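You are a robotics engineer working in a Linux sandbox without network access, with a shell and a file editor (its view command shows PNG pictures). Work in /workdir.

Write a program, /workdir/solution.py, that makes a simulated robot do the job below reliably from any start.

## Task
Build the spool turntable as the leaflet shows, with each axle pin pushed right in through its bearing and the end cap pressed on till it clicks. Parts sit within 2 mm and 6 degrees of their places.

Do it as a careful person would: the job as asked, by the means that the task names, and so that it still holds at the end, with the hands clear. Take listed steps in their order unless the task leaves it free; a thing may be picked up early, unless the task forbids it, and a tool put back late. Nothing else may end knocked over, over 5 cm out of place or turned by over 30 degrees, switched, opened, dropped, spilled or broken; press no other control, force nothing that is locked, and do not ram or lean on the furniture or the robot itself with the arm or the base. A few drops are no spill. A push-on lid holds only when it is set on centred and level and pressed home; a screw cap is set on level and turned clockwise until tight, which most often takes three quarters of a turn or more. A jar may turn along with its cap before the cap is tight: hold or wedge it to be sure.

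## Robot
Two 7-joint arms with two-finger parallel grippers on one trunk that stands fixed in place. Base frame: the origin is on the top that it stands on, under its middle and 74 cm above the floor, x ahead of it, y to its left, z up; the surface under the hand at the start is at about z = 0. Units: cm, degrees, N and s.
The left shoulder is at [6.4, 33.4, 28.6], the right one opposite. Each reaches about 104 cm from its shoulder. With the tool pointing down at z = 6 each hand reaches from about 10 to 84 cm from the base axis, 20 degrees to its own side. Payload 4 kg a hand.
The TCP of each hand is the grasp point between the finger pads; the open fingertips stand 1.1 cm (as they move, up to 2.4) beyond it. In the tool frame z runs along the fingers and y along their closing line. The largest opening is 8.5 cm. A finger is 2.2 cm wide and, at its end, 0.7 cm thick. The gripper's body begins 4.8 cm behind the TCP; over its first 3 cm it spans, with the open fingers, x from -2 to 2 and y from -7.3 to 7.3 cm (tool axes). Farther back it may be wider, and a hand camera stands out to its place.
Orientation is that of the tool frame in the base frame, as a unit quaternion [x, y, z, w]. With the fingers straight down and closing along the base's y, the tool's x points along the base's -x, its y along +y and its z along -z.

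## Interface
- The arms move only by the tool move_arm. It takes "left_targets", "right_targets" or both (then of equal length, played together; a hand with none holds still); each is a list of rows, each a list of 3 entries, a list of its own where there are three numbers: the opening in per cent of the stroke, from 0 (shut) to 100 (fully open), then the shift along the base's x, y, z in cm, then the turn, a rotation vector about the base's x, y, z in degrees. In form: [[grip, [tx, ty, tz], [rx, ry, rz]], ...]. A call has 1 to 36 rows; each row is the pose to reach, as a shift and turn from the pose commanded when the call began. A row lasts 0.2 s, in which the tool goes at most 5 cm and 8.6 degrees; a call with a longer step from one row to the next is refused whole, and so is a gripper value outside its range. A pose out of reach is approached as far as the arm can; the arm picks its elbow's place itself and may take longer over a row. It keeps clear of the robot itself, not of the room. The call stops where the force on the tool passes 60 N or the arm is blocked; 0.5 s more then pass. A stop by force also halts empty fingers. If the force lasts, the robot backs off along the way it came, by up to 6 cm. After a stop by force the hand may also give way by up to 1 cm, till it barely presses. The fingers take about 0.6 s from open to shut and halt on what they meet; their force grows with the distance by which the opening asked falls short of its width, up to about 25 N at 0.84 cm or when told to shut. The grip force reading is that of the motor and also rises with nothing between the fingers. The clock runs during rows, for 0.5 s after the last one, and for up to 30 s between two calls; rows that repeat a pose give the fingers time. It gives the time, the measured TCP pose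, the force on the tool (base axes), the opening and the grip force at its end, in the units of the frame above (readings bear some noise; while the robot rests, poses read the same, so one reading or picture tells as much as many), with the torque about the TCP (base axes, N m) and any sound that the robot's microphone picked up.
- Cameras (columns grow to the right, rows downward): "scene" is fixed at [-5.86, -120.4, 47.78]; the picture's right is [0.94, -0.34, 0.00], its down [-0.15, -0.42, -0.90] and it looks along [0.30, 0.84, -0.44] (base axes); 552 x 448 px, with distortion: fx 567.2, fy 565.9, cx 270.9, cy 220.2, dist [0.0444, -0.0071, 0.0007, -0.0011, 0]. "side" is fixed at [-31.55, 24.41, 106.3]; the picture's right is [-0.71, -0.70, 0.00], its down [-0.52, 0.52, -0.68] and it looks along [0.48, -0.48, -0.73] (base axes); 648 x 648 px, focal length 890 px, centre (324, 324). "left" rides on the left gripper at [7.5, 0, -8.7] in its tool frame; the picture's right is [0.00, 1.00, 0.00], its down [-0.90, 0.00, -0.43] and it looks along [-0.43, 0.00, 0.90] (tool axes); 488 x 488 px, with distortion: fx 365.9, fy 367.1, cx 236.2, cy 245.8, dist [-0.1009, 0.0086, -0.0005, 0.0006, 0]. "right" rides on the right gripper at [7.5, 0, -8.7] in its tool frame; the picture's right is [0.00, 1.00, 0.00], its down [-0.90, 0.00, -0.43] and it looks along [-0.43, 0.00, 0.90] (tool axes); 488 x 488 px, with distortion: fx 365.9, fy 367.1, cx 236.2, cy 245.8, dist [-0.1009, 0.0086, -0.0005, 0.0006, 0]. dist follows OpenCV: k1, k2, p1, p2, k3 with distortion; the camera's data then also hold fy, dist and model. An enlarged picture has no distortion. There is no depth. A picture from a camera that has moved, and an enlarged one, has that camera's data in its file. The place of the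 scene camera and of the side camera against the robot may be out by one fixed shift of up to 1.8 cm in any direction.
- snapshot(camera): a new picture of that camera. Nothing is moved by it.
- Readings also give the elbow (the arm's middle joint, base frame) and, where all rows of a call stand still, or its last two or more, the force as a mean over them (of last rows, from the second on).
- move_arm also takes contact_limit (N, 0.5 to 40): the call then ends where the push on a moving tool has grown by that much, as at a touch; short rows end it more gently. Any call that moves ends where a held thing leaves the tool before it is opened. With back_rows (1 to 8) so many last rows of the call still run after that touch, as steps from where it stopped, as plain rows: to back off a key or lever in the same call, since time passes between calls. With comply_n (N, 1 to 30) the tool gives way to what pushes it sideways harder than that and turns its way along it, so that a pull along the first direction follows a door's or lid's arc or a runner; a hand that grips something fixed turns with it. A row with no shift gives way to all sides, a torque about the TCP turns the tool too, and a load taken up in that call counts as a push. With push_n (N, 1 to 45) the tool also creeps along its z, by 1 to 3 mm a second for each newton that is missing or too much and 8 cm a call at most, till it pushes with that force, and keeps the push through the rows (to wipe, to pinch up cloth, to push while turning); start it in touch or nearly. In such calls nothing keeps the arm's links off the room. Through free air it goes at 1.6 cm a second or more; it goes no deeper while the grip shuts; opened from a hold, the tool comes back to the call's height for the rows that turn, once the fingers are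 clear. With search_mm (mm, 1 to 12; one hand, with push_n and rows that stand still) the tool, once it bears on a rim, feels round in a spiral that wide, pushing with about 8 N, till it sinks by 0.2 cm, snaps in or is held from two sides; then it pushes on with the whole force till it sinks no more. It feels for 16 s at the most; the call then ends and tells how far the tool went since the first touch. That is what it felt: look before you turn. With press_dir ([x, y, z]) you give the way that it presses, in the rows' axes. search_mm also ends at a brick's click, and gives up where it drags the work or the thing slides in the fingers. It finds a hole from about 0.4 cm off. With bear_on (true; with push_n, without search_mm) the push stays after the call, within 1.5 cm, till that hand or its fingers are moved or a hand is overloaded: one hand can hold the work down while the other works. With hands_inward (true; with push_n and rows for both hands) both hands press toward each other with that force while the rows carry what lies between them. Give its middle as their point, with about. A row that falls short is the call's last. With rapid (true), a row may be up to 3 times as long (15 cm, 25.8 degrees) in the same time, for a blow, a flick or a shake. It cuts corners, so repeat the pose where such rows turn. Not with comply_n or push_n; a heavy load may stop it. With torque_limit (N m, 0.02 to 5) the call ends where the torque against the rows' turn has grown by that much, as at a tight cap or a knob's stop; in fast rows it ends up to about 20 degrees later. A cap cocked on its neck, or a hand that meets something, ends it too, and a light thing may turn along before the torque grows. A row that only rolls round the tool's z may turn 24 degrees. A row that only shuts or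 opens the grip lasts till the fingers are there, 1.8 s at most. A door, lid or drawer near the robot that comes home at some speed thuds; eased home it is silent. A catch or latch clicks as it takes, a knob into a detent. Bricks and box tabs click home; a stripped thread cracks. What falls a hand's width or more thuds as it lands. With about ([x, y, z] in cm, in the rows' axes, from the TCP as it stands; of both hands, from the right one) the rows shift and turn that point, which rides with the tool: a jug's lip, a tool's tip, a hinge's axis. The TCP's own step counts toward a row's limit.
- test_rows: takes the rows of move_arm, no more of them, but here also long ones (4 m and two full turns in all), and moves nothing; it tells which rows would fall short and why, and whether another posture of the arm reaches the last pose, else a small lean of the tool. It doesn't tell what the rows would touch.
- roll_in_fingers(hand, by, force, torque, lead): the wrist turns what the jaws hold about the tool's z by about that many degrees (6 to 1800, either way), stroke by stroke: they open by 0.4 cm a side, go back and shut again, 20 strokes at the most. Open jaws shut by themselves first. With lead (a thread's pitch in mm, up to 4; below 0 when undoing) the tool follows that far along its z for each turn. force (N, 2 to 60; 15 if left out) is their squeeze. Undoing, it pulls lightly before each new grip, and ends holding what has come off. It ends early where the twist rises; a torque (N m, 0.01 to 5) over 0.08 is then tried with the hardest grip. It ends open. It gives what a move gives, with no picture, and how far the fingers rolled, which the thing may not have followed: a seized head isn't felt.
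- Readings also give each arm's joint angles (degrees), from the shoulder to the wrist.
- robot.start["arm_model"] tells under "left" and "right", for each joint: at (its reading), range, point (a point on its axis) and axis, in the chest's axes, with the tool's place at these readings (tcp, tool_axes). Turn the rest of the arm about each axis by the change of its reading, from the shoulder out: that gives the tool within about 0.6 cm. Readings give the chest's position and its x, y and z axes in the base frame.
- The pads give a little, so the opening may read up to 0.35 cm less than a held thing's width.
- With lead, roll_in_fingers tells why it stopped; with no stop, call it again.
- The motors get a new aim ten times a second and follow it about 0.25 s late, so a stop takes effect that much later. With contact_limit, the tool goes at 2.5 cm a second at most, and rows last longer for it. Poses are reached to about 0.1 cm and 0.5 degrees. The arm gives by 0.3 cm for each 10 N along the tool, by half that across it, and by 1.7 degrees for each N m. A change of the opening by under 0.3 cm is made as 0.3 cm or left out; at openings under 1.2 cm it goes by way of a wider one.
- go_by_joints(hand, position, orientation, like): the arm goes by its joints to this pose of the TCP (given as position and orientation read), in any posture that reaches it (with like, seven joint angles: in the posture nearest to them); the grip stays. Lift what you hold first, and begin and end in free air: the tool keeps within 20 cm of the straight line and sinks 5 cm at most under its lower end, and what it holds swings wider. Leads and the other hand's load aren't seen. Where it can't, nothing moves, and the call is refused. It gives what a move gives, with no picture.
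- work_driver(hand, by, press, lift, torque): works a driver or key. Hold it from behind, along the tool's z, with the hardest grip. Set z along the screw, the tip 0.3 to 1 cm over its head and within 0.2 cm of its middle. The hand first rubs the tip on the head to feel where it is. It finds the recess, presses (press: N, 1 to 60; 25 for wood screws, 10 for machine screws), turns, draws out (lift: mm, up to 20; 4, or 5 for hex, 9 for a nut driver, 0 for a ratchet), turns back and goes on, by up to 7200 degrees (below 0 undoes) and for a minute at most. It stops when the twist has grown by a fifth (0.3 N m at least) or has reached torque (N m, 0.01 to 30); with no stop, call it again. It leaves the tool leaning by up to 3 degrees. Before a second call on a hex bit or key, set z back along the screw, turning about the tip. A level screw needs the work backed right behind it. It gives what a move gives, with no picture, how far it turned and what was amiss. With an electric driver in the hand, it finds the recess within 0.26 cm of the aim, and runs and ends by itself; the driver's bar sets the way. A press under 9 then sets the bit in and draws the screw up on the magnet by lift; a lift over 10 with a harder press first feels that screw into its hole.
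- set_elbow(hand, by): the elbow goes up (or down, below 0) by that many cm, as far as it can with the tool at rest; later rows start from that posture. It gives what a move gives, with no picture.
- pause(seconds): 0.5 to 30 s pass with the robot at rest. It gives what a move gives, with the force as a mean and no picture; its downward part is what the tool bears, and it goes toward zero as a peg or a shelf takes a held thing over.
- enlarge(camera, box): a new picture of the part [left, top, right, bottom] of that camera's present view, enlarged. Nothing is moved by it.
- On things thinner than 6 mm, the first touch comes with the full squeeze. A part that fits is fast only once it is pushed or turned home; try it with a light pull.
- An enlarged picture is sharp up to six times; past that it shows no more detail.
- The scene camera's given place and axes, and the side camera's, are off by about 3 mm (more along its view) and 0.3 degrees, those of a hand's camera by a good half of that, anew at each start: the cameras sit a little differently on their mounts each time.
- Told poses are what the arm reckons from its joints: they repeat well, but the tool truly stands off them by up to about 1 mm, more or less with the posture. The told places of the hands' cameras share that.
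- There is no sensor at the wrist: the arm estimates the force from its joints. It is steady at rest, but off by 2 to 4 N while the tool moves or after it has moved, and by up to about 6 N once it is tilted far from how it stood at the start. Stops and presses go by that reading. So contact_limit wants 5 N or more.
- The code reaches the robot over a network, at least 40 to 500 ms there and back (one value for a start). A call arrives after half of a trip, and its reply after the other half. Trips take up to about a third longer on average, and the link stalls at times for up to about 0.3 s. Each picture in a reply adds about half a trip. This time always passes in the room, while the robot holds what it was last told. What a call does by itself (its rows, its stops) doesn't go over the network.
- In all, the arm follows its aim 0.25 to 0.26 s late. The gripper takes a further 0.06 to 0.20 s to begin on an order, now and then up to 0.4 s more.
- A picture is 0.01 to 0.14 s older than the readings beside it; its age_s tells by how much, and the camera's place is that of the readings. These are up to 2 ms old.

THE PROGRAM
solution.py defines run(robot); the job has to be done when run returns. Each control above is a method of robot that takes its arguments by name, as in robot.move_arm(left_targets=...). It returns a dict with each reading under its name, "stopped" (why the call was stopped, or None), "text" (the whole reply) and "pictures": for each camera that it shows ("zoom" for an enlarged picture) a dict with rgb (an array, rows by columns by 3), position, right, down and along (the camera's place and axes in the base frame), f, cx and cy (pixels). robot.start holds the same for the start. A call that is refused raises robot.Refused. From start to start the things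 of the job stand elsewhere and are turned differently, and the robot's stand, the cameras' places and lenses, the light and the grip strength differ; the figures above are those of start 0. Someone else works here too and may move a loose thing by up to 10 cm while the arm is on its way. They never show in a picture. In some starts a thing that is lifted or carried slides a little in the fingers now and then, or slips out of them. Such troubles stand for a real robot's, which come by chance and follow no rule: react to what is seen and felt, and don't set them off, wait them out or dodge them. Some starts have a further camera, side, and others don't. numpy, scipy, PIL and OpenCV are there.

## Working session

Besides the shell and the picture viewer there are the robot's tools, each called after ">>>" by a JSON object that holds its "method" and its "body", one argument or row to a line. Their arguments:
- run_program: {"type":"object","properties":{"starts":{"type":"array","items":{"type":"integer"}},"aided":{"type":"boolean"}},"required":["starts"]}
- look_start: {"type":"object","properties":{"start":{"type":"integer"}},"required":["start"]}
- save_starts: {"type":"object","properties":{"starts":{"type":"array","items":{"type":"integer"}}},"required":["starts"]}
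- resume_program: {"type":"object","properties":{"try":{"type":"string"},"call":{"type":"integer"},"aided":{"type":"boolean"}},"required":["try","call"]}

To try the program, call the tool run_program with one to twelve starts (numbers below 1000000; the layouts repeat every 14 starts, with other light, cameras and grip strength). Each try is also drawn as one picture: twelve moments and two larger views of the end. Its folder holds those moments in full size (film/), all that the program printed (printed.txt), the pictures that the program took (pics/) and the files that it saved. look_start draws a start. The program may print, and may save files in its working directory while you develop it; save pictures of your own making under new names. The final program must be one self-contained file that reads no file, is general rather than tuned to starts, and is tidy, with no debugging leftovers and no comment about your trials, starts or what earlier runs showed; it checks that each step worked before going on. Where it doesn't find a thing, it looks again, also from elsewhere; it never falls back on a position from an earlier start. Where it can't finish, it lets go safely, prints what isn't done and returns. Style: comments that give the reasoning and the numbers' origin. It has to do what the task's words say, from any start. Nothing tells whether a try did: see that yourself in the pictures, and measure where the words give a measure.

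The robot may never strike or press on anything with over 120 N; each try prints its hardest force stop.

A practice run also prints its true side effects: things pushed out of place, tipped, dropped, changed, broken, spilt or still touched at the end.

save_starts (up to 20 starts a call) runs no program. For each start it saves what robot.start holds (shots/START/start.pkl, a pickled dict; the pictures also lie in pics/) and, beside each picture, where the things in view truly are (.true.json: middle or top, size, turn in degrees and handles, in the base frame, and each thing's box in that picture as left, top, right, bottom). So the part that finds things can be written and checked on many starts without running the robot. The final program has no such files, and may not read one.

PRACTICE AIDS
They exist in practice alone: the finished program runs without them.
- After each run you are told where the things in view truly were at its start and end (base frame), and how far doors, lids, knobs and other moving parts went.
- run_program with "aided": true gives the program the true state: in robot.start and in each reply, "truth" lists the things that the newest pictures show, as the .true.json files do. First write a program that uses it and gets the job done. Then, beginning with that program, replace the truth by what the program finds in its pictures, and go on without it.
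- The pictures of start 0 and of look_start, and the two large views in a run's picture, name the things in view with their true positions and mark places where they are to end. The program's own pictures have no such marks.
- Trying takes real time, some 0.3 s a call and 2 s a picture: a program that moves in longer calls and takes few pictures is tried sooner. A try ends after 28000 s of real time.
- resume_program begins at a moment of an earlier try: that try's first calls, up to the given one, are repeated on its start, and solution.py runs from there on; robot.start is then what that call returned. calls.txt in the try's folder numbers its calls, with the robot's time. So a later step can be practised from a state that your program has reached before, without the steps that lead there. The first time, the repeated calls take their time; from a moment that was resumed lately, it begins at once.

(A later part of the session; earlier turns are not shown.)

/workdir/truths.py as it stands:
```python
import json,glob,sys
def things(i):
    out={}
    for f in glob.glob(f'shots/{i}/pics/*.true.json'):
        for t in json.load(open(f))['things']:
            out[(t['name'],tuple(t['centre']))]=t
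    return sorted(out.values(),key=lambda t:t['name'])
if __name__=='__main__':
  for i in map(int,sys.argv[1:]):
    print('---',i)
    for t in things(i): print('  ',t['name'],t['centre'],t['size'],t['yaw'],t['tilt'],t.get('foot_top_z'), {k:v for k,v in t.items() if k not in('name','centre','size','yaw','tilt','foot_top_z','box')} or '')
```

```bash
cd /workdir && cat src/5_arm.py src/6_plan.py
```

```text
# ----------------------------------------------------------------------------------------------
# One arm: what it can reach, and its moves and pictures.
# ----------------------------------------------------------------------------------------------

class Setback(Exception):
    """Something didn't go as planned. The step is tried again from what is seen then."""


# From arm_model: shoulder to elbow, elbow to wrist, and wrist to TCP.
UPPER_ARM, FOREARM, WRIST = 42.1, 31.4, 30.95


class Arm:
    def __init__(self, robot, name):
        self.robot, self.name = robot, name
        self.shoulder = np.array(robot.start['chest position']) + [*robot.start['arm_model'][name]['point'][0][:2], 0]
        self.lens = robot.start['pictures'][name]
        self.mounts = []
        self.table_blueness = None
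        self.load, self.grasp = None, None       # the part in the fingers, and its pose in the tool frame
        self.grip = 100.0
        self.read(robot.start)

    def read(self, reply):
        self.tool = pose(reply[self.name + '_position'],
                         Rotation.from_quat(reply[self.name + '_orientation']).as_matrix())
        self.width = reply[self.name + '_width']
        self.force = np.array(reply[self.name + '_contact_force'])
        if self.load:
            self.load.pose = self.tool @ self.grasp
        return reply

    # ---- Reach

    def strain(self, tools):
        """For an array of tool poses: 0 where the arm is at ease with its elbow up, more near a limit,
        and infinite past it. The limits are those of joints 4, 6 and 7, less a margin."""
        pointing = tools[..., :3, 2]
        wrist = tools[..., :3, 3] - WRIST * pointing - self.shoulder
        span = norm(wrist, axis=-1, keepdims=True)
        outward = wrist / span
        upward = Z - outward * outward[..., 2:]
        upward /= norm(upward, axis=-1, keepdims=True)
        along = (span ** 2 + FOREARM ** 2 - UPPER_ARM ** 2) / (2 * span)
        forearm = (along * outward - np.sqrt(np.maximum(FOREARM ** 2 - along ** 2, 0)) * upward) / FOREARM
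        hinge = np.cross(forearm, pointing)
        bend = np.degrees(np.arctan2(norm(hinge, axis=-1), (forearm * pointing).sum(-1)))
        spin = np.degrees(np.arctan2((hinge * tools[..., :3, 0]).sum(-1), -(hinge * tools[..., :3, 1]).sum(-1)))
        # Joint 5 turns the hinge of the wrist out of the level when the tool leans sideways.
        twist = np.degrees(np.arccos(np.clip((hinge * np.cross(upward, outward)).sum(-1)
                                             / np.maximum(norm(hinge, axis=-1), 1e-6), -1, 1)))
        room = np.stack([(span[..., 0] - 25.2) / 2, (72.3 - span[..., 0]) / 3, (bend - 15) / 12, (112 - bend) / 8,
                         (163 - abs(spin)) / 20, (80 - twist) / 25, (150 - abs(azimuth(wrist))) / 10])
        return np.where((room > 0).all(0), 0.3 * (np.maximum(1 - room, 0) ** 2).sum(0), np.inf)

    def coordinates(self, tool):
        """Numbers in which a straight line is an easy motion for the joints: the wrist's distance and
        bearing from the shoulder, the TCP's height, the tool's lean (two angles) and its spin."""
        wrist = place_of(tool) - WRIST * tool[:3, 2] - self.shoulder
        local = turn(Z, -azimuth(wrist)) @ tool[:3, :3]
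        lean = unit(np.cross(-Z, local[:, 2])) * angle_between(-Z, local[:, 2])
        spin = azimuth((turn(unit(lean), -norm(lean)) @ local)[:, 0])
        return np.array([np.hypot(*wrist[:2]), azimuth(wrist), tool[2, 3], lean[0], lean[1], spin])

    def tool_at(self, coordinates):
        distance, bearing, height, *lean, spin = coordinates
        lean = np.array([*lean, 0])
        rotation = turn(Z, bearing) @ turn(unit(lean), norm(lean)) @ tool_rotation(180 + spin)
        position = self.shoulder + distance * heading(bearing) + WRIST * rotation[:, 2]
        return pose([*position[:2], height], rotation)

    def swing(self, start, end):
        """Poses along a straight line in those coordinates, at most 3 cm and 7 degrees apart."""
        probes = [self.tool_at(start + (end - start) * k) for k in np.linspace(0, 1, 9)]
        count = 8 * max(max(norm(place_of(b) - place_of(a)) / 3, norm(rotation_vector(b[:3, :3] @ a[:3, :3].T)) / 7)
                        for a, b in zip(probes, probes[1:]))
        return [self.tool_at(start + (end - start) * k) for k in np.linspace(0, 1, int(count) + 2)[1:]]

    # ---- Moves

    def rows(self, path):
        """Rows count from the commanded pose. Counting them from the measured one instead takes
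        out whatever error the last move left."""
        return [[float(self.grip), (place_of(goal) - place_of(self.tool)).tolist(),
                 rotation_vector(goal[:3, :3] @ self.tool[:3, :3].T).tolist()] for goal in path]

    def would_reach(self, path):
        """The robot's own test, which also knows where the arm would meet the rest of the robot."""
        every = len(path) // 30 + 1
        try:
            reply = self.robot.test_rows(**{self.name + '_targets': self.rows(path[::-every][::-1])})
        except self.robot.Refused:
            return False
        return not reply.get(self.name + ' hand would fall short')

    def command(self, path, **options):
        try:
            return self.read(self.robot.move_arm(**{self.name + '_targets': self.rows(path)}, **options))
        except self.robot.Refused as reason:
            raise Setback(f'a move was refused ({reason})')

    def follow(self, path, **options):
        # 24 rows keep a call's whole turn under 180 degrees.
        for first in range(0, len(path), 24):
            reply = self.command(path[first:first + 24], **options)
            if reply['stopped']:
                raise Setback(f'the {self.name} arm stopped: {reply["stopped"]}')
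            if norm(place_of(self.tool) - place_of(path[first:first + 24][-1])) > 1.0:
                raise Setback(f'the {self.name} arm fell short')

    def go(self, goal, step=2.0):
        self.follow(straight(self.tool, goal, step))

    def settle(self, goal):
        """Go there, and correct what error is left above 0.2 mm."""
        for _ in range(3):
            self.go(goal, 1.0)
            if norm(place_of(goal) - place_of(self.tool)) < 0.02:
                break

    def feel(self, goal, step=0.3, limit=7.0):
        """Go slowly, and stop at a touch. The force reading wanders by up to 4 N in motion.
        Returns how far short of the goal the hand is."""
        reply = self.command(straight(self.tool, goal, max(step, norm(place_of(goal) - place_of(self.tool)) / 34)),
                             contact_limit=limit)
        return norm(place_of(goal) - place_of(self.tool)) if reply['stopped'] else 0.0

    def open_to(self, width):
        self.grip = float(np.clip(100 * width / OPEN, 0, 100))
        self.command([self.tool] * 2)

    def wait(self, seconds):
        self.read(self.robot.pause(seconds=seconds))

    # ---- Pictures

    @property
    def mount(self):
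        return np.median(self.mounts, axis=0) if self.mounts else CAMERA_PLACE

    def look(self, points=None, border=0.5):
        """A picture of those points and `border` cm around them, or else of the whole view."""
        size = self.lens['rgb'].shape[0] - 1
        low, side = np.zeros(2), size
        if points is not None:
            local = (apply(inverse(self.tool), points) - self.mount) @ CAMERA_AXES.T
            depth = np.maximum(local[:, 2:], 3.0)
            slopes = np.clip(local[:, :2] / depth, -1, 1)
            slopes *= 1 + self.lens.get('dist', [0])[0] * (slopes ** 2).sum(1, keepdims=True)
            pixels = np.clip(self.lens['f'] * slopes + [self.lens['cx'], self.lens['cy']], 0, size)
            # Past six times a picture shows no more detail.
            side = int(np.clip(np.ptp(pixels, axis=0).max() + 2 * border * self.lens['f'] / depth.mean(), size / 6, size))
            low = np.clip((pixels.min(0) + pixels.max(0) - side) / 2, 0, size - side)
        left, top = int(low[0]), int(low[1])
        reply = self.robot.enlarge(camera=self.name, box=[left, top, left + side, top + side])
        return Picture(reply['pictures']['zoom'], self.tool, self.width, self.mount)


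# ----------------------------------------------------------------------------------------------
# Planning: which hand takes a part how, and along which way it travels.
# ----------------------------------------------------------------------------------------------

class Part:
    def __init__(self, kind, frame):
        self.kind, self.pose = kind, frame
        self.seat = None

    def bodies(self):
        return [(solid, self.pose) for solid in SHAPES[self.kind] if solid.faces is not None]


class Seat:
    """Where a part belongs, and the `way_out` from there to where it is just free of its neighbours.
    Both are given in the frame of `holder`, the turntable base, or with none in the robot's frame."""

    def __init__(self, kind, name, frame, way_out, holder=None):
        self.kind, self.name, self.holder = kind, name, holder
        self.local, self.local_way_out = frame, np.array(way_out, float)

    @property
    def origin(self):
        return self.holder.pose if self.holder else pose()

    @property
    def pose(self):
        return self.origin @ self.local

    @property
    def way_out(self):
        return self.origin[:3, :3] @ self.local_way_out


def leaflet_steps(base):
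    """The leaflet's steps 2 to 6, each a list of seats. Each way out ends 4 mm clear."""
    def at_fork(fork, radius):
        # z points to the post, and a flat of the pin's hexagon head lies on top, as the leaflet draws it.
        return pose(rotation=turn(Z, 120 * fork)) @ pose([radius, 0, AXLE_HEIGHT], np.array([Y, -Z, -X]).T)

    def on_post(kind, name, height, underside):
        return [Seat(kind, name, pose(height * Z), (POST_TOP + 0.4 + underside - height) * Z, base)]

    return [[Seat('bearing', f'bearing {k + 1} in its fork', at_fork(k, FORK_RADIUS), 2.3 * Z, base) for k in range(3)],
            [Seat('pin', f'axle pin {k + 1}', at_fork(k, FORK_OUTSIDE), (PIN_SHANK + 0.4) * heading(120 * k), base)
             for k in range(3)],
            on_post('bearing', 'the bearing on the post', SHOULDER_TOP + 0.35, 0.35),
            on_post('platter', 'the platter', AXLE_HEIGHT + 1.1, 0.0),
            on_post('cap', 'the end cap', 5.9, CAP_HEIGHT / 2)]


class Room:
    """All that a hand has to keep clear of."""

    def __init__(self, arms):
        self.robot = [(solid, pose()) for solid in TRUNK] + [(COLUMN, pose(arm.shoulder * [1, 1, 0])) for arm in arms]
        self.rack, self.parts = [], []
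        self.heights = np.full(GRID.shape[:2], 28.0)       # until the table has been seen

    def bodies(self, without=()):
        return self.rack + [body for part in self.parts if part not in without for body in part.bodies()]

    def is_clear(self, tools, width, margin, without=(), load=None):
        """Whether a hand at these poses keeps that margin. It grows behind the fingertips, where an
        error of angle counts for more. `load` gives the points of a held part in the tool frame."""
        local = hand_points(round(min(width, OPEN), 1))
        if load is not None:
            local = np.vstack([local, load])
        tools = np.asarray(tools)
        points = (local @ tools[:, :3, :3].transpose(0, 2, 1) + tools[:, None, :3, 3]).reshape(-1, 3)
        margins = np.tile(margin + 0.05 * np.clip(-local[:, 2], 0, 14), len(tools))
        return self.is_free(points, margins, without)

    def is_free(self, points, margins, without=()):
        if (points[:, 2] - margins < self.heights[cell_of(points)]).any():
            return False
        low, high = points.min(0) - margins.max(), points.max(0) + margins.max()
        for solid, frame in self.robot + self.bodies(without):
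            corners = apply(frame, solid.corners)
            if (corners.max(0) > low).all() and (corners.min(0) < high).all():
                near = ((points > corners.min(0) - margins[:, None]) & (points < corners.max(0) + margins[:, None])).all(1)
                if (solid.distance(apply(inverse(frame), points[near])) < margins[near]).any():
                    return False
        return True


# For each kind: the width in the fingers, where along its axis it is held, and how far below that
# point the pads may reach, best first (what is there above rack, disc or table, less about 1.5 mm).
GRIPS = {'bearing': (2.2, 0.0, (0.9, 0.55, 0.24)), 'pin': (1.6, 0.0, (0.55, 0.45)), 'cap': (2.2, 0.0, (0.55,)),
         'platter': (5.2, 1.3, (0.7,)), 'base': (0.8, 5.0, (1.1,))}
SPARE = 1.2          # how much wider than the part the fingers open
BACK_OFF = 5.0       # from this far behind a grasp the part is in view past the fingertips
MOST_LEAN = 57.0
SPINS = np.array([pose(rotation=turn(Z, angle)) for angle in np.arange(0, 360, 7.5)])
TILTS = np.array([pose(rotation=turn(Y, angle)) for angle in np.arange(0, 360, 7.5)])
FLIP = pose(rotation=turn(X, 180))


def lean_of(tools):
    return np.degrees(np.arccos(np.clip(-tools[..., 2, 2], -1, 1)))


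def backed_off(tools, distance=BACK_OFF):
    return tools @ pose(-distance * Z)


def raised(tools, shift):
    return pose(shift) @ tools


def awkwardness(arm, tools, *passing):
    """The cost of working at these poses, which is infinite if they or those passed on the way are out of reach."""
    lean = lean_of(tools)
    cost = np.where(lean < MOST_LEAN, (lean / 30) ** 2, np.inf) + arm.strain(tools)
    return cost + sum(np.where(np.isfinite(arm.strain(other)), 0, np.inf) for other in passing)


def grasps(part):
    """Ways to take a part, as (tilt, cost, tool pose). The jaws always close across the part's axis."""
    width, along, rooms = GRIPS[part.kind]
    axis = part.pose[:3, 2]
    across = unit(np.cross(Z, axis)) if abs(axis[2]) < 0.999 else unit(np.cross(axis, X))
    upright = pose(apply(part.pose, along * Z), np.array([np.cross(across, axis), across, axis]).T)
    for tilt, tilted in enumerate(TILTS):
        tools = upright @ SPINS[::2 if abs(axis[2]) > 0.9 else 1] @ tilted
        # A sideways lean brings one finger low, which only the bearing's height leaves room for.
        tools = tools[(lean_of(tools) < MOST_LEAN) & (abs(tools[:, 2, 1]) < (0.4 if part.kind == 'bearing' else 0.1))]
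        if part.kind == 'bearing' and min(abs(tilted[2, :3] @ unit(depth * Z - CAMERA_PLACE))
                                          for depth in (1.5, 1.5 + BACK_OFF)) < 0.25:
            continue                      # the camera would see the seal edge on
        for tool in tools:
            down_x, down_z = unit(-tool[2, [0, 2]])
            for rank, room in enumerate(rooms):
                # As far as it can be from the pad's lower side edge and from its tip.
                inset = min(1.1, room / max(2 * abs(down_x), 1e-6))
                depth = (room - inset * abs(down_x)) / down_z
                grasp = tool @ pose([-np.sign(down_x) * (1.1 - inset), 0, depth - fingertip(width)])
                cost = 0.5 * rank
                if part.kind == 'pin':
                    # The pads stay 2.5 mm behind the head's face, so that the head reaches the fork first.
                    pad = apply(grasp, box((-1.1, 1.1), [0], fingertip(width) - np.array([0, 1.7])))
                    grasp = shifted(grasp, -axis * (0.25 + ((pad - place_of(part.pose)) @ axis).max()))
                    cost += (down_x / 0.25) ** 2 + (0.8 if tool[:3, 0] @ axis > 0 else 0)
                    if abs(down_x) > 0.4:
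                        continue
                yield tilt, cost, grasp


def placings(arm, seat, grasp):
    """The part's poses that suit a seat (it may spin about its axis), the tool poses, and their cost."""
    frames = seat.pose @ SPINS
    extra = np.zeros(len(SPINS))
    if seat.kind == 'bearing':
        # Either face may lead. In a fork it may also be let go 3.5 mm early, where the pads need that.
        frames, extra = np.vstack([frames, seat.pose @ FLIP @ SPINS]), np.tile(extra, 2)
        if abs(seat.pose[2, 2]) < 0.5:
            frames, extra = np.vstack([frames, raised(frames, 0.35 * Z)]), np.r_[extra, extra + 1.0]
    elif seat.kind == 'pin':
        extra[np.arange(len(SPINS)) % 8 != 0] = 4.0 if seat.holder else 1.0        # no flat on top
    elif seat.kind == 'base':
        extra[1:] = np.inf
    tools = frames @ inverse(grasp)
    cost = extra + awkwardness(arm, tools, raised(tools, seat.way_out), raised(tools, seat.way_out + 4 * Z),
                               backed_off(tools))
    return frames, tools, cost


def best_placing(room, arm, part, seat, grasp):
    """(cost, the part's pose) for the best placing at which the hand touches nothing, or None."""
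    frames, tools, cost = placings(arm, seat, grasp)
    width = 1.4 if part.kind == 'pin' else GRIPS[part.kind][0]
    carried = [part] + ([p for p in room.parts if p.seat] if part.kind == 'base' else [])
    for index in np.argsort(cost)[:14]:
        tool = tools[index]
        if not np.isfinite(cost[index]):
            break
        entry = shifted(tool, seat.way_out)
        if (room.is_clear([tool, backed_off(tool, 2), backed_off(tool)], width + 0.6, 0.08, carried)
                and room.is_clear([shifted(tool, seat.way_out / 2), entry, shifted(entry, 4 * Z)], width, 0.08, carried)):
            return cost[index], frames[index]
    return None


class Plan:
    def __init__(self, cost, arm, part, seat, grasp):
        self.cost, self.arm, self.part, self.seat = cost, arm, part, seat
        self.grasp = grasp           # the part's pose in the tool frame


def plan_transfer(room, arms, part, seat, shunned=()):
    """The best way for one hand to bring a part to a seat, or None. `shunned` are (arm, tool pose) of
    grasps that have failed."""
    def in_hand(tool):
        # Taken across its corners, a pin's head rolls onto its flats.
        return inverse(tool) @ part.pose @ (SPINS[4] if part.kind == 'pin' else pose())

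    ways = list(grasps(part))
    if not ways:
        return None
    tools = np.array([tool for _, _, tool in ways])
    options = []
    for arm in arms:
        at_seat = {}
        for (tilt, cost, tool), at_part in zip(ways, awkwardness(arm, tools, backed_off(tools), raised(tools, 4 * Z))):
            if np.isfinite(at_part):
                if tilt not in at_seat:
                    at_seat[tilt] = placings(arm, seat, in_hand(tool))[2].min()
                cost += at_part + sum(1.5 for other, failed in shunned if other is arm
                                      and norm(rotation_vector(failed[:3, :3].T @ tool[:3, :3])) < 20)
                options.append((cost + at_seat[tilt], cost, arm, tool))
    options = sorted((option for option in options if np.isfinite(option[0])), key=lambda option: option[0])
    best, placed = None, {}
    for least, cost, arm, tool in options[:500]:
        if best and least > best.cost - 0.05:
            break
        # Grasps that differ only by a spin about the part's axis come to the same at the seat.
        key = (arm.name, *np.round(inverse(in_hand(tool))[2], 1), round(in_hand(tool)[2, 3], 1))
        if placed.get(key, True) and room.is_clear([tool, backed_off(tool, 2), backed_off(tool), shifted(tool, 3 * Z)],
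                                                   GRIPS[part.kind][0] + SPARE, 0.06, [part]):
            if key not in placed:
                placed[key] = best_placing(room, arm, part, seat, in_hand(tool))
            if placed[key] and (not best or cost + placed[key][0] < best.cost):
                best = Plan(cost + placed[key][0], arm, part, seat, inverse(tool) @ part.pose)
    return best


def routes(room, arm, goal, width):
    """Paths to a pose that keep clear of everything: up, across and down. The lowest and most direct
    come first, so that a part that slips out falls only a little."""
    without, load = [], None
    if arm.load:
        without, load = [arm.load], apply(arm.grasp, PART_POINTS[arm.load.kind])

    def passable(path, margin, load):
        return np.isfinite(arm.strain(np.array(path))).all() and room.is_clear(path, width, margin, without, load)

    def climbs(tool, height):
        """Straight up, or back along the fingers where something is overhead."""
        for direction in (Z, tool[:3, 2] / tool[2, 2]):
            path = straight(tool, shifted(tool, direction * max(height - tool[2, 3], 0)), 2.5)
            if height <= tool[2, 3] or passable(path, 0.05, None):
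                return path
        return None

    lowest = min(arm.tool[2, 3], goal[2, 3])
    heights = lowest + np.array([0, 2.5, 5, 8, 12, 18, 26])
    for height, distance in sorted(((h, d) for h in heights for d in (None, 27, 35)),
                                   key=lambda way: way[0] + (6 if way[1] else 0)):
        up, down = climbs(arm.tool, height), climbs(goal, height)
        if not up or not down:
            continue
        stops = [arm.coordinates(up[-1]), arm.coordinates(down[-1])]
        if distance:
            # Beside its own column the hand has to straighten up before it can spin.
            stops[1:1] = [np.array([np.clip(stop[0], distance, 66), *stop[1:3], 0, 0, stop[5]]) for stop in stops]
        across = [tool for start, end in zip(stops, stops[1:]) for tool in arm.swing(start, end)]
        if passable(across, 0.9, load):
            yield up + across + down[-2::-1] + [goal]
```

```bash
cd /workdir && cat vt.py && cat t/harness.py && cat src/dev0.py
```

```text
# dev: helpers for offline vision tests
import pickle,glob,importlib
from lib import *
import lib
np.set_printoptions(precision=3,suppress=True,linewidth=170)
def load(run):
    return pickle.load(open(glob.glob(f'runs/{run}*' if '_' in str(run) else f'runs/{int(run):03d}_*')[0]+'/saved.pkl','rb'))
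def tool_of(r,h): return pose(r[h+'_position'],Rotation.from_quat(r[h+'_orientation']).as_matrix())
def pic(s,err=np.zeros(3)):
    tag,h,p,r,t=s
    return Picture(p,tool_of(r,h),r[h+'_width'],CAMERA_PLACE+err)
NAMES={'base':'turntable base','bearing':'ball bearing','pin':'axle pin','platter':'platter','cap':'end cap'}
def true_pose(t,kind):
    c=np.array(t['centre'],float)
    if kind=='base': return pose([c[0],c[1],0],turn(Z,t['yaw']+30))
    if kind=='platter': return pose(c-1.1*Z)
    if kind=='cap': return pose(c)
    if kind=='bearing': return pose(c) if t['tilt']<45 or t['tilt']>135 else pose(c,turn(Z,t['yaw']+90)@turn(Y,90))
    if kind=='pin':
        R=turn(Z,t['yaw']+180)@turn(Y,90)@turn(Z,90); return pose(c-0.25*R[:,2],R)
def trues(s,kind,T=None):
    return [true_pose(t,kind) for t in (T or s[4] or s[3].get('truth')) if t['name']==NAMES[kind]]
def draw(P,items,others=(),k=2,text=''):
    im=cv2.resize((255*(P.rgb/255)**0.8)[:,:,::-1].astype('u1'),None,fx=k,fy=k,interpolation=cv2.INTER_CUBIC)
    for shape,fr in items:
        for solid,pts,n in visible_outlines(P,shape,fr,P.hand+list(others)):
            for u,v in P.project(pts): cv2.circle(im,(int(round((u+.5)*k-.5)),int(round((v+.5)*k-.5))),1 if k>1 else 0,(255,255,0),-1)
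    im=im[::-1,::-1].copy(); cv2.putText(im,text,(4,16),0,.5,(0,255,255),1); return im
def sheet(ims,cols,size,f='pics/m.png'):
    ims=[cv2.resize(i,(size,size),interpolation=cv2.INTER_AREA) for i in ims]
    ims+=[np.zeros_like(ims[0])]*(-len(ims)%cols)
    cv2.imwrite(f,np.vstack([np.hstack(ims[i:i+cols]) for i in range(0,len(ims),cols)]))
def resid(P,shape,fr,others=()):
    out=[]
    for solid,pts,n in visible_outlines(P,shape,fr,P.hand+list(others)):
        c=P.colour(solid.colour) if solid.colour else None
        m,cl=nearest_edges(P,P.project(pts),n,8,1-c if solid.hole else c)
        g=cl>0.3
        if g.sum()>3: out.append(f"{shape.index(solid)}:{np.median(m[g])/P.scale(pts.mean(0))*10:+.2f}({g.sum()}/{len(g)})")
    return ' '.join(out)
def undist(s,err=np.zeros(3)):
    tag,h,p,r,t=s
    K=np.array([[p['f'],0,p['cx']],[0,p['fy'],p['cy']],[0,0,1]]); K2=K.copy(); K2[1,1]=p['f']
    q=dict(p); q['rgb']=cv2.undistort(p['rgb'],K,np.array(p['dist']),None,K2)
    return Picture(q,tool_of(r,h),r[h+'_width'],CAMERA_PLACE+err)
from vt import *
from truths import things
def world(i):
    class R: start=pickle.load(open(f'shots/{i}/start.pkl','rb'))
    arms=[Arm(R,h) for h in('left','right')]; room=Room(arms); H=np.zeros(GRID.shape[:2]); P={}
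    for t in things(i):
        k=[k for k,n in NAMES.items() if n==t['name']]
        if k: p=Part(k[0],true_pose(t,k[0])); room.parts.append(p); P.setdefault(k[0],[]).append(p)
        else:
            F=pose(t['centre'],turn(Z,t['yaw'])); L=apply(inverse(F),np.dstack([GRID,GRID[...,0]*0])); m=(abs(L[...,0])<t['size'][0]/2+1)&(abs(L[...,1])<t['size'][1]/2+1)
            H[m]=np.minimum(1+1.7*(L[...,1]+t['size'][1]/2+1),28)[m] if t['name']=='leaflet' else 9
    room.heights=H
    flat=[p for p in P['bearing'] if p.pose[2,2]>.9][0]
    room.rack=[(s,pose(place_of(flat.pose)*[1,1,0]-RACK_PEG*Y,turn(Z,90))) for s in RACK]
    return arms,room,P
def desc(p):
    if not p: return '   --none--          '
    pk=p.part.pose@inverse(p.grasp)
    g=p.grasp@(SPINS[4] if p.part.kind=='pin' else pose())
    pl=best_placing(ROOM[0],p.arm,p.part,p.seat,g)[1]@inverse(g)
    return f"{p.arm.name[0]}{p.cost:4.1f} {tool_angles(pk)[1]:3.0f},{tool_angles(pk)[2]:3.0f}>{tool_angles(pl)[1]:3.0f},{tool_angles(pl)[2]:3.0f}"
ROOM=[None]
import numpy as np, cv2, pickle, time
from scipy.spatial.transform import Rotation as Rot
np.set_printoptions(precision=3,suppress=True,linewidth=160)
def Rz(a): return Rot.from_euler('z',a,degrees=True).as_matrix()
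def Ry(a): return Rot.from_euler('y',a,degrees=True).as_matrix()
def Rx(a): return Rot.from_euler('x',a,degrees=True).as_matrix()
DOWN=np.diag([-1.,1,-1])
def tool(yaw,pitch=0,roll=0):
    """yaw 0: the camera looks toward +x. pitch>0: the fingers point forward (the way the camera looks)."""
    return Rz(yaw)@Rx(roll)@Ry(-pitch)@DOWN
CAM_P=np.array([7.5,0,-8.7]); CAM_A=np.array([-0.43,0,0.903])
class Dev:
    def __init__(s,robot):
        s.robot=robot; s.r=robot.start; s.cmd={}
        for h in('left','right'): s.sync(h)
        s.grip={h:min(100,s.r[h+'_width']/8.5*100) for h in('left','right')}
        s.n=0; s.saved=[]
    def pose(s,h): return np.array(s.r[h+'_position']),Rot.from_quat(s.r[h+'_orientation']).as_matrix()
    def sync(s,h): s.cmd[h]=s.pose(h)
    def rows(s,h,pts,grip=None,step=4,turn=8,hold=0):
        p0,R0=s.cmd[h]; g=s.grip[h] if grip is None else grip
        rows=[];pa,Ra=p0,R0
        for p,R in pts:
            p=np.array(p,float); rv=Rot.from_matrix(R@Ra.T).as_rotvec()
            n=int(max(np.linalg.norm(p-pa)/step,np.degrees(np.linalg.norm(rv))/turn))+1
            for i in range(1,n+1):
                Ri=Rot.from_rotvec(rv*i/n).as_matrix()@Ra
                rows.append([g,(pa+(p-pa)*i/n-p0).tolist(),Rot.from_matrix(Ri@R0.T).as_rotvec(degrees=True).tolist()])
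            pa,Ra=p,R
        return rows+[rows[-1]]*hold
    def extra(s,r):
        keys=('t:','left_','right_','chest','right joints allow','left joints allow')
        return ' | '.join(l for l in r['text'].split('\n') if not l.startswith(keys))
    def show(s,h,tag=''):
        r=s.r;p,R=s.pose(h);pc,Rc=s.cmd[h]
        print(f"[{s.n}] {tag} t={r['t']} {h[0]} p={p} F={r[h+'_contact_force']} w={r[h+'_width']} g={r[h+'_finger_force']} {r['stopped'] or ''} {s.extra(r)}")
    def go(s,h,p,R=None,grip=None,step=4,turn=8,hold=0,tag='',**kw):
        if R is None: R=s.cmd[h][1]
        rows=s.rows(h,[(p,R)],grip,step,turn,hold)
        if grip is not None: s.grip[h]=grip
        r=s.robot.move_arm(**{h+'_targets':rows},**kw); s.n+=1; s.r=r
        s.cmd[h]=(np.array(p,float),R)
        s.show(h,tag)
        if r['stopped'] or 'out of reach' in r['text'] or 'push_n' in kw or 'comply_n' in kw: s.sync(h)
        return r
    def jgo(s,h,p,R,like=None):
        kw={} if like is None else {'like':list(map(float,like))}
        s.n+=1
        try: r=s.robot.go_by_joints(hand=h,position=list(map(float,p)),orientation=Rot.from_matrix(R).as_quat().tolist(),**kw)
        except s.robot.Refused as e:
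            print('refused',e); return None
        s.r=r; s.cmd[h]=(np.array(p,float),R); s.show(h,'jgo'); return r
    def setgrip(s,h,g,hold=0): return s.go(h,s.cmd[h][0],grip=g,hold=hold,tag='grip')
    def camat(s,target,dist,R):
        return np.array(target)-R@CAM_A*dist-R@CAM_P
    def snap(s,h,tag=''):
        r=s.robot.snapshot(camera=h); s.n+=1; s.last=r['pictures'][h]; s.saved.append((tag,h,s.last,{k:v for k,v in s.r.items() if k!='pictures'},r.get('truth'))); return r
    def zoom(s,h,target,half,tag=''):
        p,R=s.pose(h); c=p+R@CAM_P; pic=s.robot.start.get("pictures",{}).get(h) or dict(f=366,cx=240,cy=245)
        d=R.T@(np.array(target)-c); z=d@CAM_A; u=pic['cx']+pic['f']*d[1]/z; v=pic['cy']+pic['f']*(d@[-0.903,0,-0.43])/z
        hp=pic['f']*half/z
        box=[int(max(0,u-hp)),int(max(0,v-hp)),int(min(487,u+hp)),int(min(487,v+hp))]
        r=s.robot.enlarge(camera=h,box=box); s.n+=1; s.saved.append((tag,h,r['pictures']['zoom'],{k:v for k,v in s.r.items() if k!='pictures'},r.get('truth'))); return r
    def dump(s):
        pickle.dump(s.saved,open('saved.pkl','wb'))
def truth(r):
    T={}
    for t in r['truth']: T.setdefault(t['name'],[]).append(t)
    return T
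Z=np.array([0,0,1.])
def U(a): return np.array([np.cos(np.radians(a)),np.sin(np.radians(a)),0])
def pct(w): return w/8.5*100
def tr(d,near=None,rad=10,names=('turntable base','ball bearing','axle pin','platter','end cap')):
    T=truth(d.r)
    print('   T',' '.join(f"{n[:3]}{t['centre']},{t['yaw']:.0f},{t['tilt']}" for n in names for t in T.get(n,[]) if near is None or np.linalg.norm(np.array(t['centre'][:2])-near[:2])<rad))
    return T
```

View /workdir/start0/pics/000_side.png

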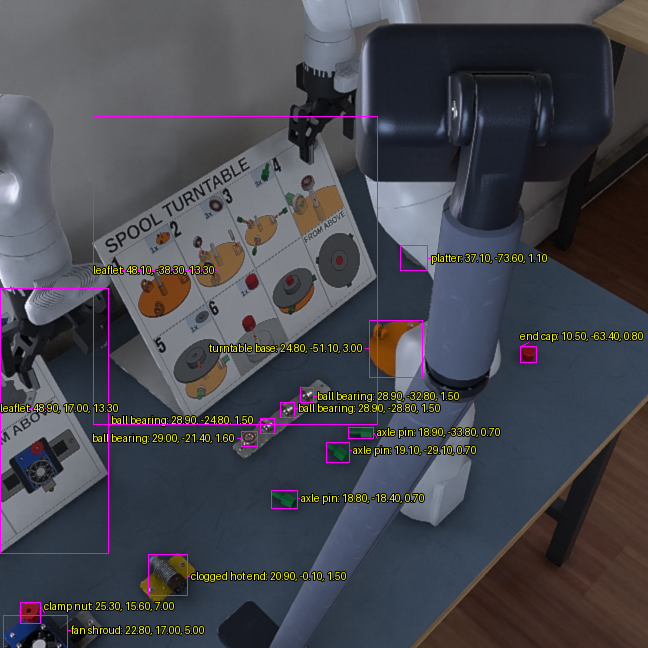

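```bash
cd /workdir && cat t/t11.py t/t8.py truths.py show.py; ls runs pics shots t exp; cat plotlay.py
```

```text
import sys,time,itertools
from harness import *
for i in map(int,sys.argv[1:]):
    arms,room,P=world(i); ROOM[0]=room; t=time.time(); out=[]
    q=[(a.robot.start[a.name+'_joint angles'][6],round(a.coordinates(a.tool)[5]),place_of(a.tool).round().tolist()) for a in arms]
    for seats in leaflet_steps(P['base'][0]):
        parts=[p for p in P[seats[0].kind] if not p.seat]
        if len(seats)==3: parts=[p for p in parts if abs(p.pose[2,2])<.5]
        M={(a,b):plan_transfer(room,arms,p,s) for a,p in enumerate(parts) for b,s in enumerate(seats)}
        best=min(itertools.permutations(range(len(parts))),key=lambda pr:sum(M[a,b].cost if M[a,b] else 20 for b,a in enumerate(pr)))
        out.append(' '.join('['+desc(M[a,b])+']' for b,a in enumerate(best)))
        for b,a in enumerate(best): parts[a].seat=seats[b]; parts[a].pose=seats[b].pose
    print(i,f'{time.time()-t:.0f}s',q,'\n   B',out[0],'\n   P',out[1],'\n   R',*out[2:])
from vt import *
COLS=[(Solid(rings((5.2,0),(5.2,45),sides=12),traced=False),pose([6,y,0])) for y in(33,-33)]+[(Solid(rings((5.2,0),(5.2,12),sides=12)),pose()),(Solid(box((-12,7.5),(-4,4),(8,14))),pose()),(Solid(box((-16,-2),(-4,4),(8,45))),pose())]
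ims=[]
for st in (0,5,6,9,11,12,3):
    S=load(f'011_start{st}'); V=TopView()
    for idx in ([0],range(2,8)):
        Ps=[undist(S[i]) for i in idx]; vals=[]
        for P in Ps:
            g=P.on_level(np.stack(np.meshgrid(np.arange(488),np.arange(488)),-1),0)
            vals.append(P.blueness()[(g[...,0]>0)&(g[...,0]<32)&~P.covered_by(P.hand+COLS)])
        tint=np.median(np.concatenate(vals))
        for P in Ps: V.add(P,tint,COLS)
    T=S[7][4]+S[5][4]+S[3][4]+S[2][4]
    def e(kind,p): return min((np.array(p)-place_of(f)[:2] for f in trues(S[0],kind,T)),key=norm).round(1)
    rk=V.rack()
    print(st,'tint',round(tint,2),'base',e('base',V.disc('orange',6.1)),'plat',e('platter',V.disc('grey',6.8)),'pins',[(e('pin',p.mean(0)),len(p)/16) for p in V.blobs(V.share('green')>.45,1.5,8)],
      'cap',[(e('cap',p.mean(0)),len(p)/16) for p in V.blobs(V.share('red')>.45,2.5,9)])
    print('   rack',azimuth(rk[:3,0]),np.unique(np.round([apply(inverse(rk),place_of(f))[:2] for f in trues(S[0],'bearing',T)],1),axis=0).tolist())
    H=V.obstacle_heights(np.zeros(GRID.shape[:2],bool))
    im=np.dstack([V.share('table')*160+V.share('grey')*180,V.share('green')*255+V.share('orange')*130+V.share('grey')*180+V.share('table')*60,V.share('red')*255+V.share('orange')*255+V.share('grey')*180]).clip(0,255).astype('u1')
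    ims.append(np.hstack([im[::-1,::-1],cv2.applyColorMap((H*9).astype('u1'),cv2.COLORMAP_TURBO)[::-1,::-1]]))
ims.append(ims[0]*0)
cv2.imwrite('pics/m.png',cv2.resize(np.hstack([np.vstack(ims[:4]),np.vstack(ims[4:])]),None,fx=.7,fy=.7,interpolation=cv2.INTER_AREA))
import json,glob,sys
def things(i):
    out={}
    for f in glob.glob(f'shots/{i}/pics/*.true.json'):
        for t in json.load(open(f))['things']:
            out[(t['name'],tuple(t['centre']))]=t
    return sorted(out.values(),key=lambda t:t['name'])
if __name__=='__main__':
  for i in map(int,sys.argv[1:]):
    print('---',i)
    for t in things(i): print('  ',t['name'],t['centre'],t['size'],t['yaw'],t['tilt'],t.get('foot_top_z'), {k:v for k,v in t.items() if k not in('name','centre','size','yaw','tilt','foot_top_z','box')} or '')
import pickle,cv2,numpy as np,sys,os,glob
from mont import mont
run=glob.glob(f'runs/{int(sys.argv[1]):03d}_*')[0]
S=pickle.load(open(run+'/saved.pkl','rb'))
sel=eval(sys.argv[2]) if len(sys.argv)>2 else range(len(S))
fs=[]
for i in sel:
    tag,h,p=S[i][:3]
    f=f'/tmp/{i}_{tag}.png'.replace(' ','_'); cv2.imwrite(f,p['rgb'][::-1,::-1,::-1] if h in('left','right') else p['rgb'][:,:,::-1]); fs.append(f)
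mont(fs,'pics/m.png',int(sys.argv[3]) if len(sys.argv)>3 else 4,int(sys.argv[4]) if len(sys.argv)>4 else 400)
exp:
e1.py
e10.py
e2.py
e3.py
e4.py
e5.py
e6.py
e7.py
e8.py
e9.py

pics:
m.png
m1.png
m2.png
scenes0.png
scenes1.png

runs:
002_start0
003_start0
004_start8
005_start8
006_start8
007_start4
008_start8
009_start8
010_start8
011_start0
011_start11
011_start12
011_start3
011_start5
011_start6
011_start9
012_start6

shots:
0
1
10
11
12
13
2
3
4
5
6
7
8
9

t:
harness.py
t1.py
t10.py
t11.py
t2.py
t3.py
t4.py
t5.py
t6.py
t7.py
t8.py
t9.py
import numpy as np, cv2
from truths import things
S=3.6
def P(x,y): return (int((25-y)*S),int((52-x)*S))
tiles=[]
for i in range(14):
    im=np.full((int(68*S),int(110*S),3),255,np.uint8)
    cv2.circle(im,P(6,-33),int(4.6*S),(150,150,150),-1); cv2.circle(im,P(0,0),int(4.7*S),(90,90,90),-1)
    cv2.circle(im,P(6,-33),int(25*S),(200,200,200),1); cv2.circle(im,P(6,33),int(72*S),(255,200,200),1)
    for t in things(i):
        x,y,_=t['centre']; n=t['name']; a=np.radians(t['yaw'])
        if n=='turntable base':
            cv2.circle(im,P(x,y),int(6.1*S),(0,140,255),-1)
            for k in range(3):
                b=a+np.radians(30+120*k); cv2.line(im,P(x+4*np.cos(b),y+4*np.sin(b)),P(x+10*np.cos(b),y+10*np.sin(b)),(0,0,0),1)
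        elif n=='platter': cv2.circle(im,P(x,y),int(6.8*S),(120,120,120),-1)
        elif n=='end cap': cv2.circle(im,P(x,y),4,(0,0,255),-1)
        elif n=='ball bearing': cv2.circle(im,P(x,y),4,(200,0,200),-1 if t['tilt'] else 1)
        elif n=='axle pin':
            cv2.line(im,P(x-1.75*np.cos(a),y-1.75*np.sin(a)),P(x+1.75*np.cos(a),y+1.75*np.sin(a)),(0,160,0),2); cv2.circle(im,P(x+np.cos(a),y+np.sin(a)),3,(0,160,0),-1)
        else:
            sx,sy,_=t['size']; c,s=np.cos(a),np.sin(a)
            pts=[P(x+u*sx/2*c-v*sy/2*s,y+u*sx/2*s+v*sy/2*c) for u,v in((1,1),(1,-1),(-1,-1),(-1,1))]
            cv2.polylines(im,[np.array(pts)],True,(255,0,0),1)
    cv2.putText(im,str(i),(5,235),0,0.6,(0,0,0),2); im[:,0]=0; im[0]=0
    tiles.append(im)
tiles+= [np.zeros_like(tiles[0])]*2
cv2.imwrite('pics/m.png',np.vstack([np.hstack(tiles[k:k+4]) for k in range(0,16,4)]))
```

```bash
cd /workdir && python3 plotlay.py
```

```text
(no output)
```

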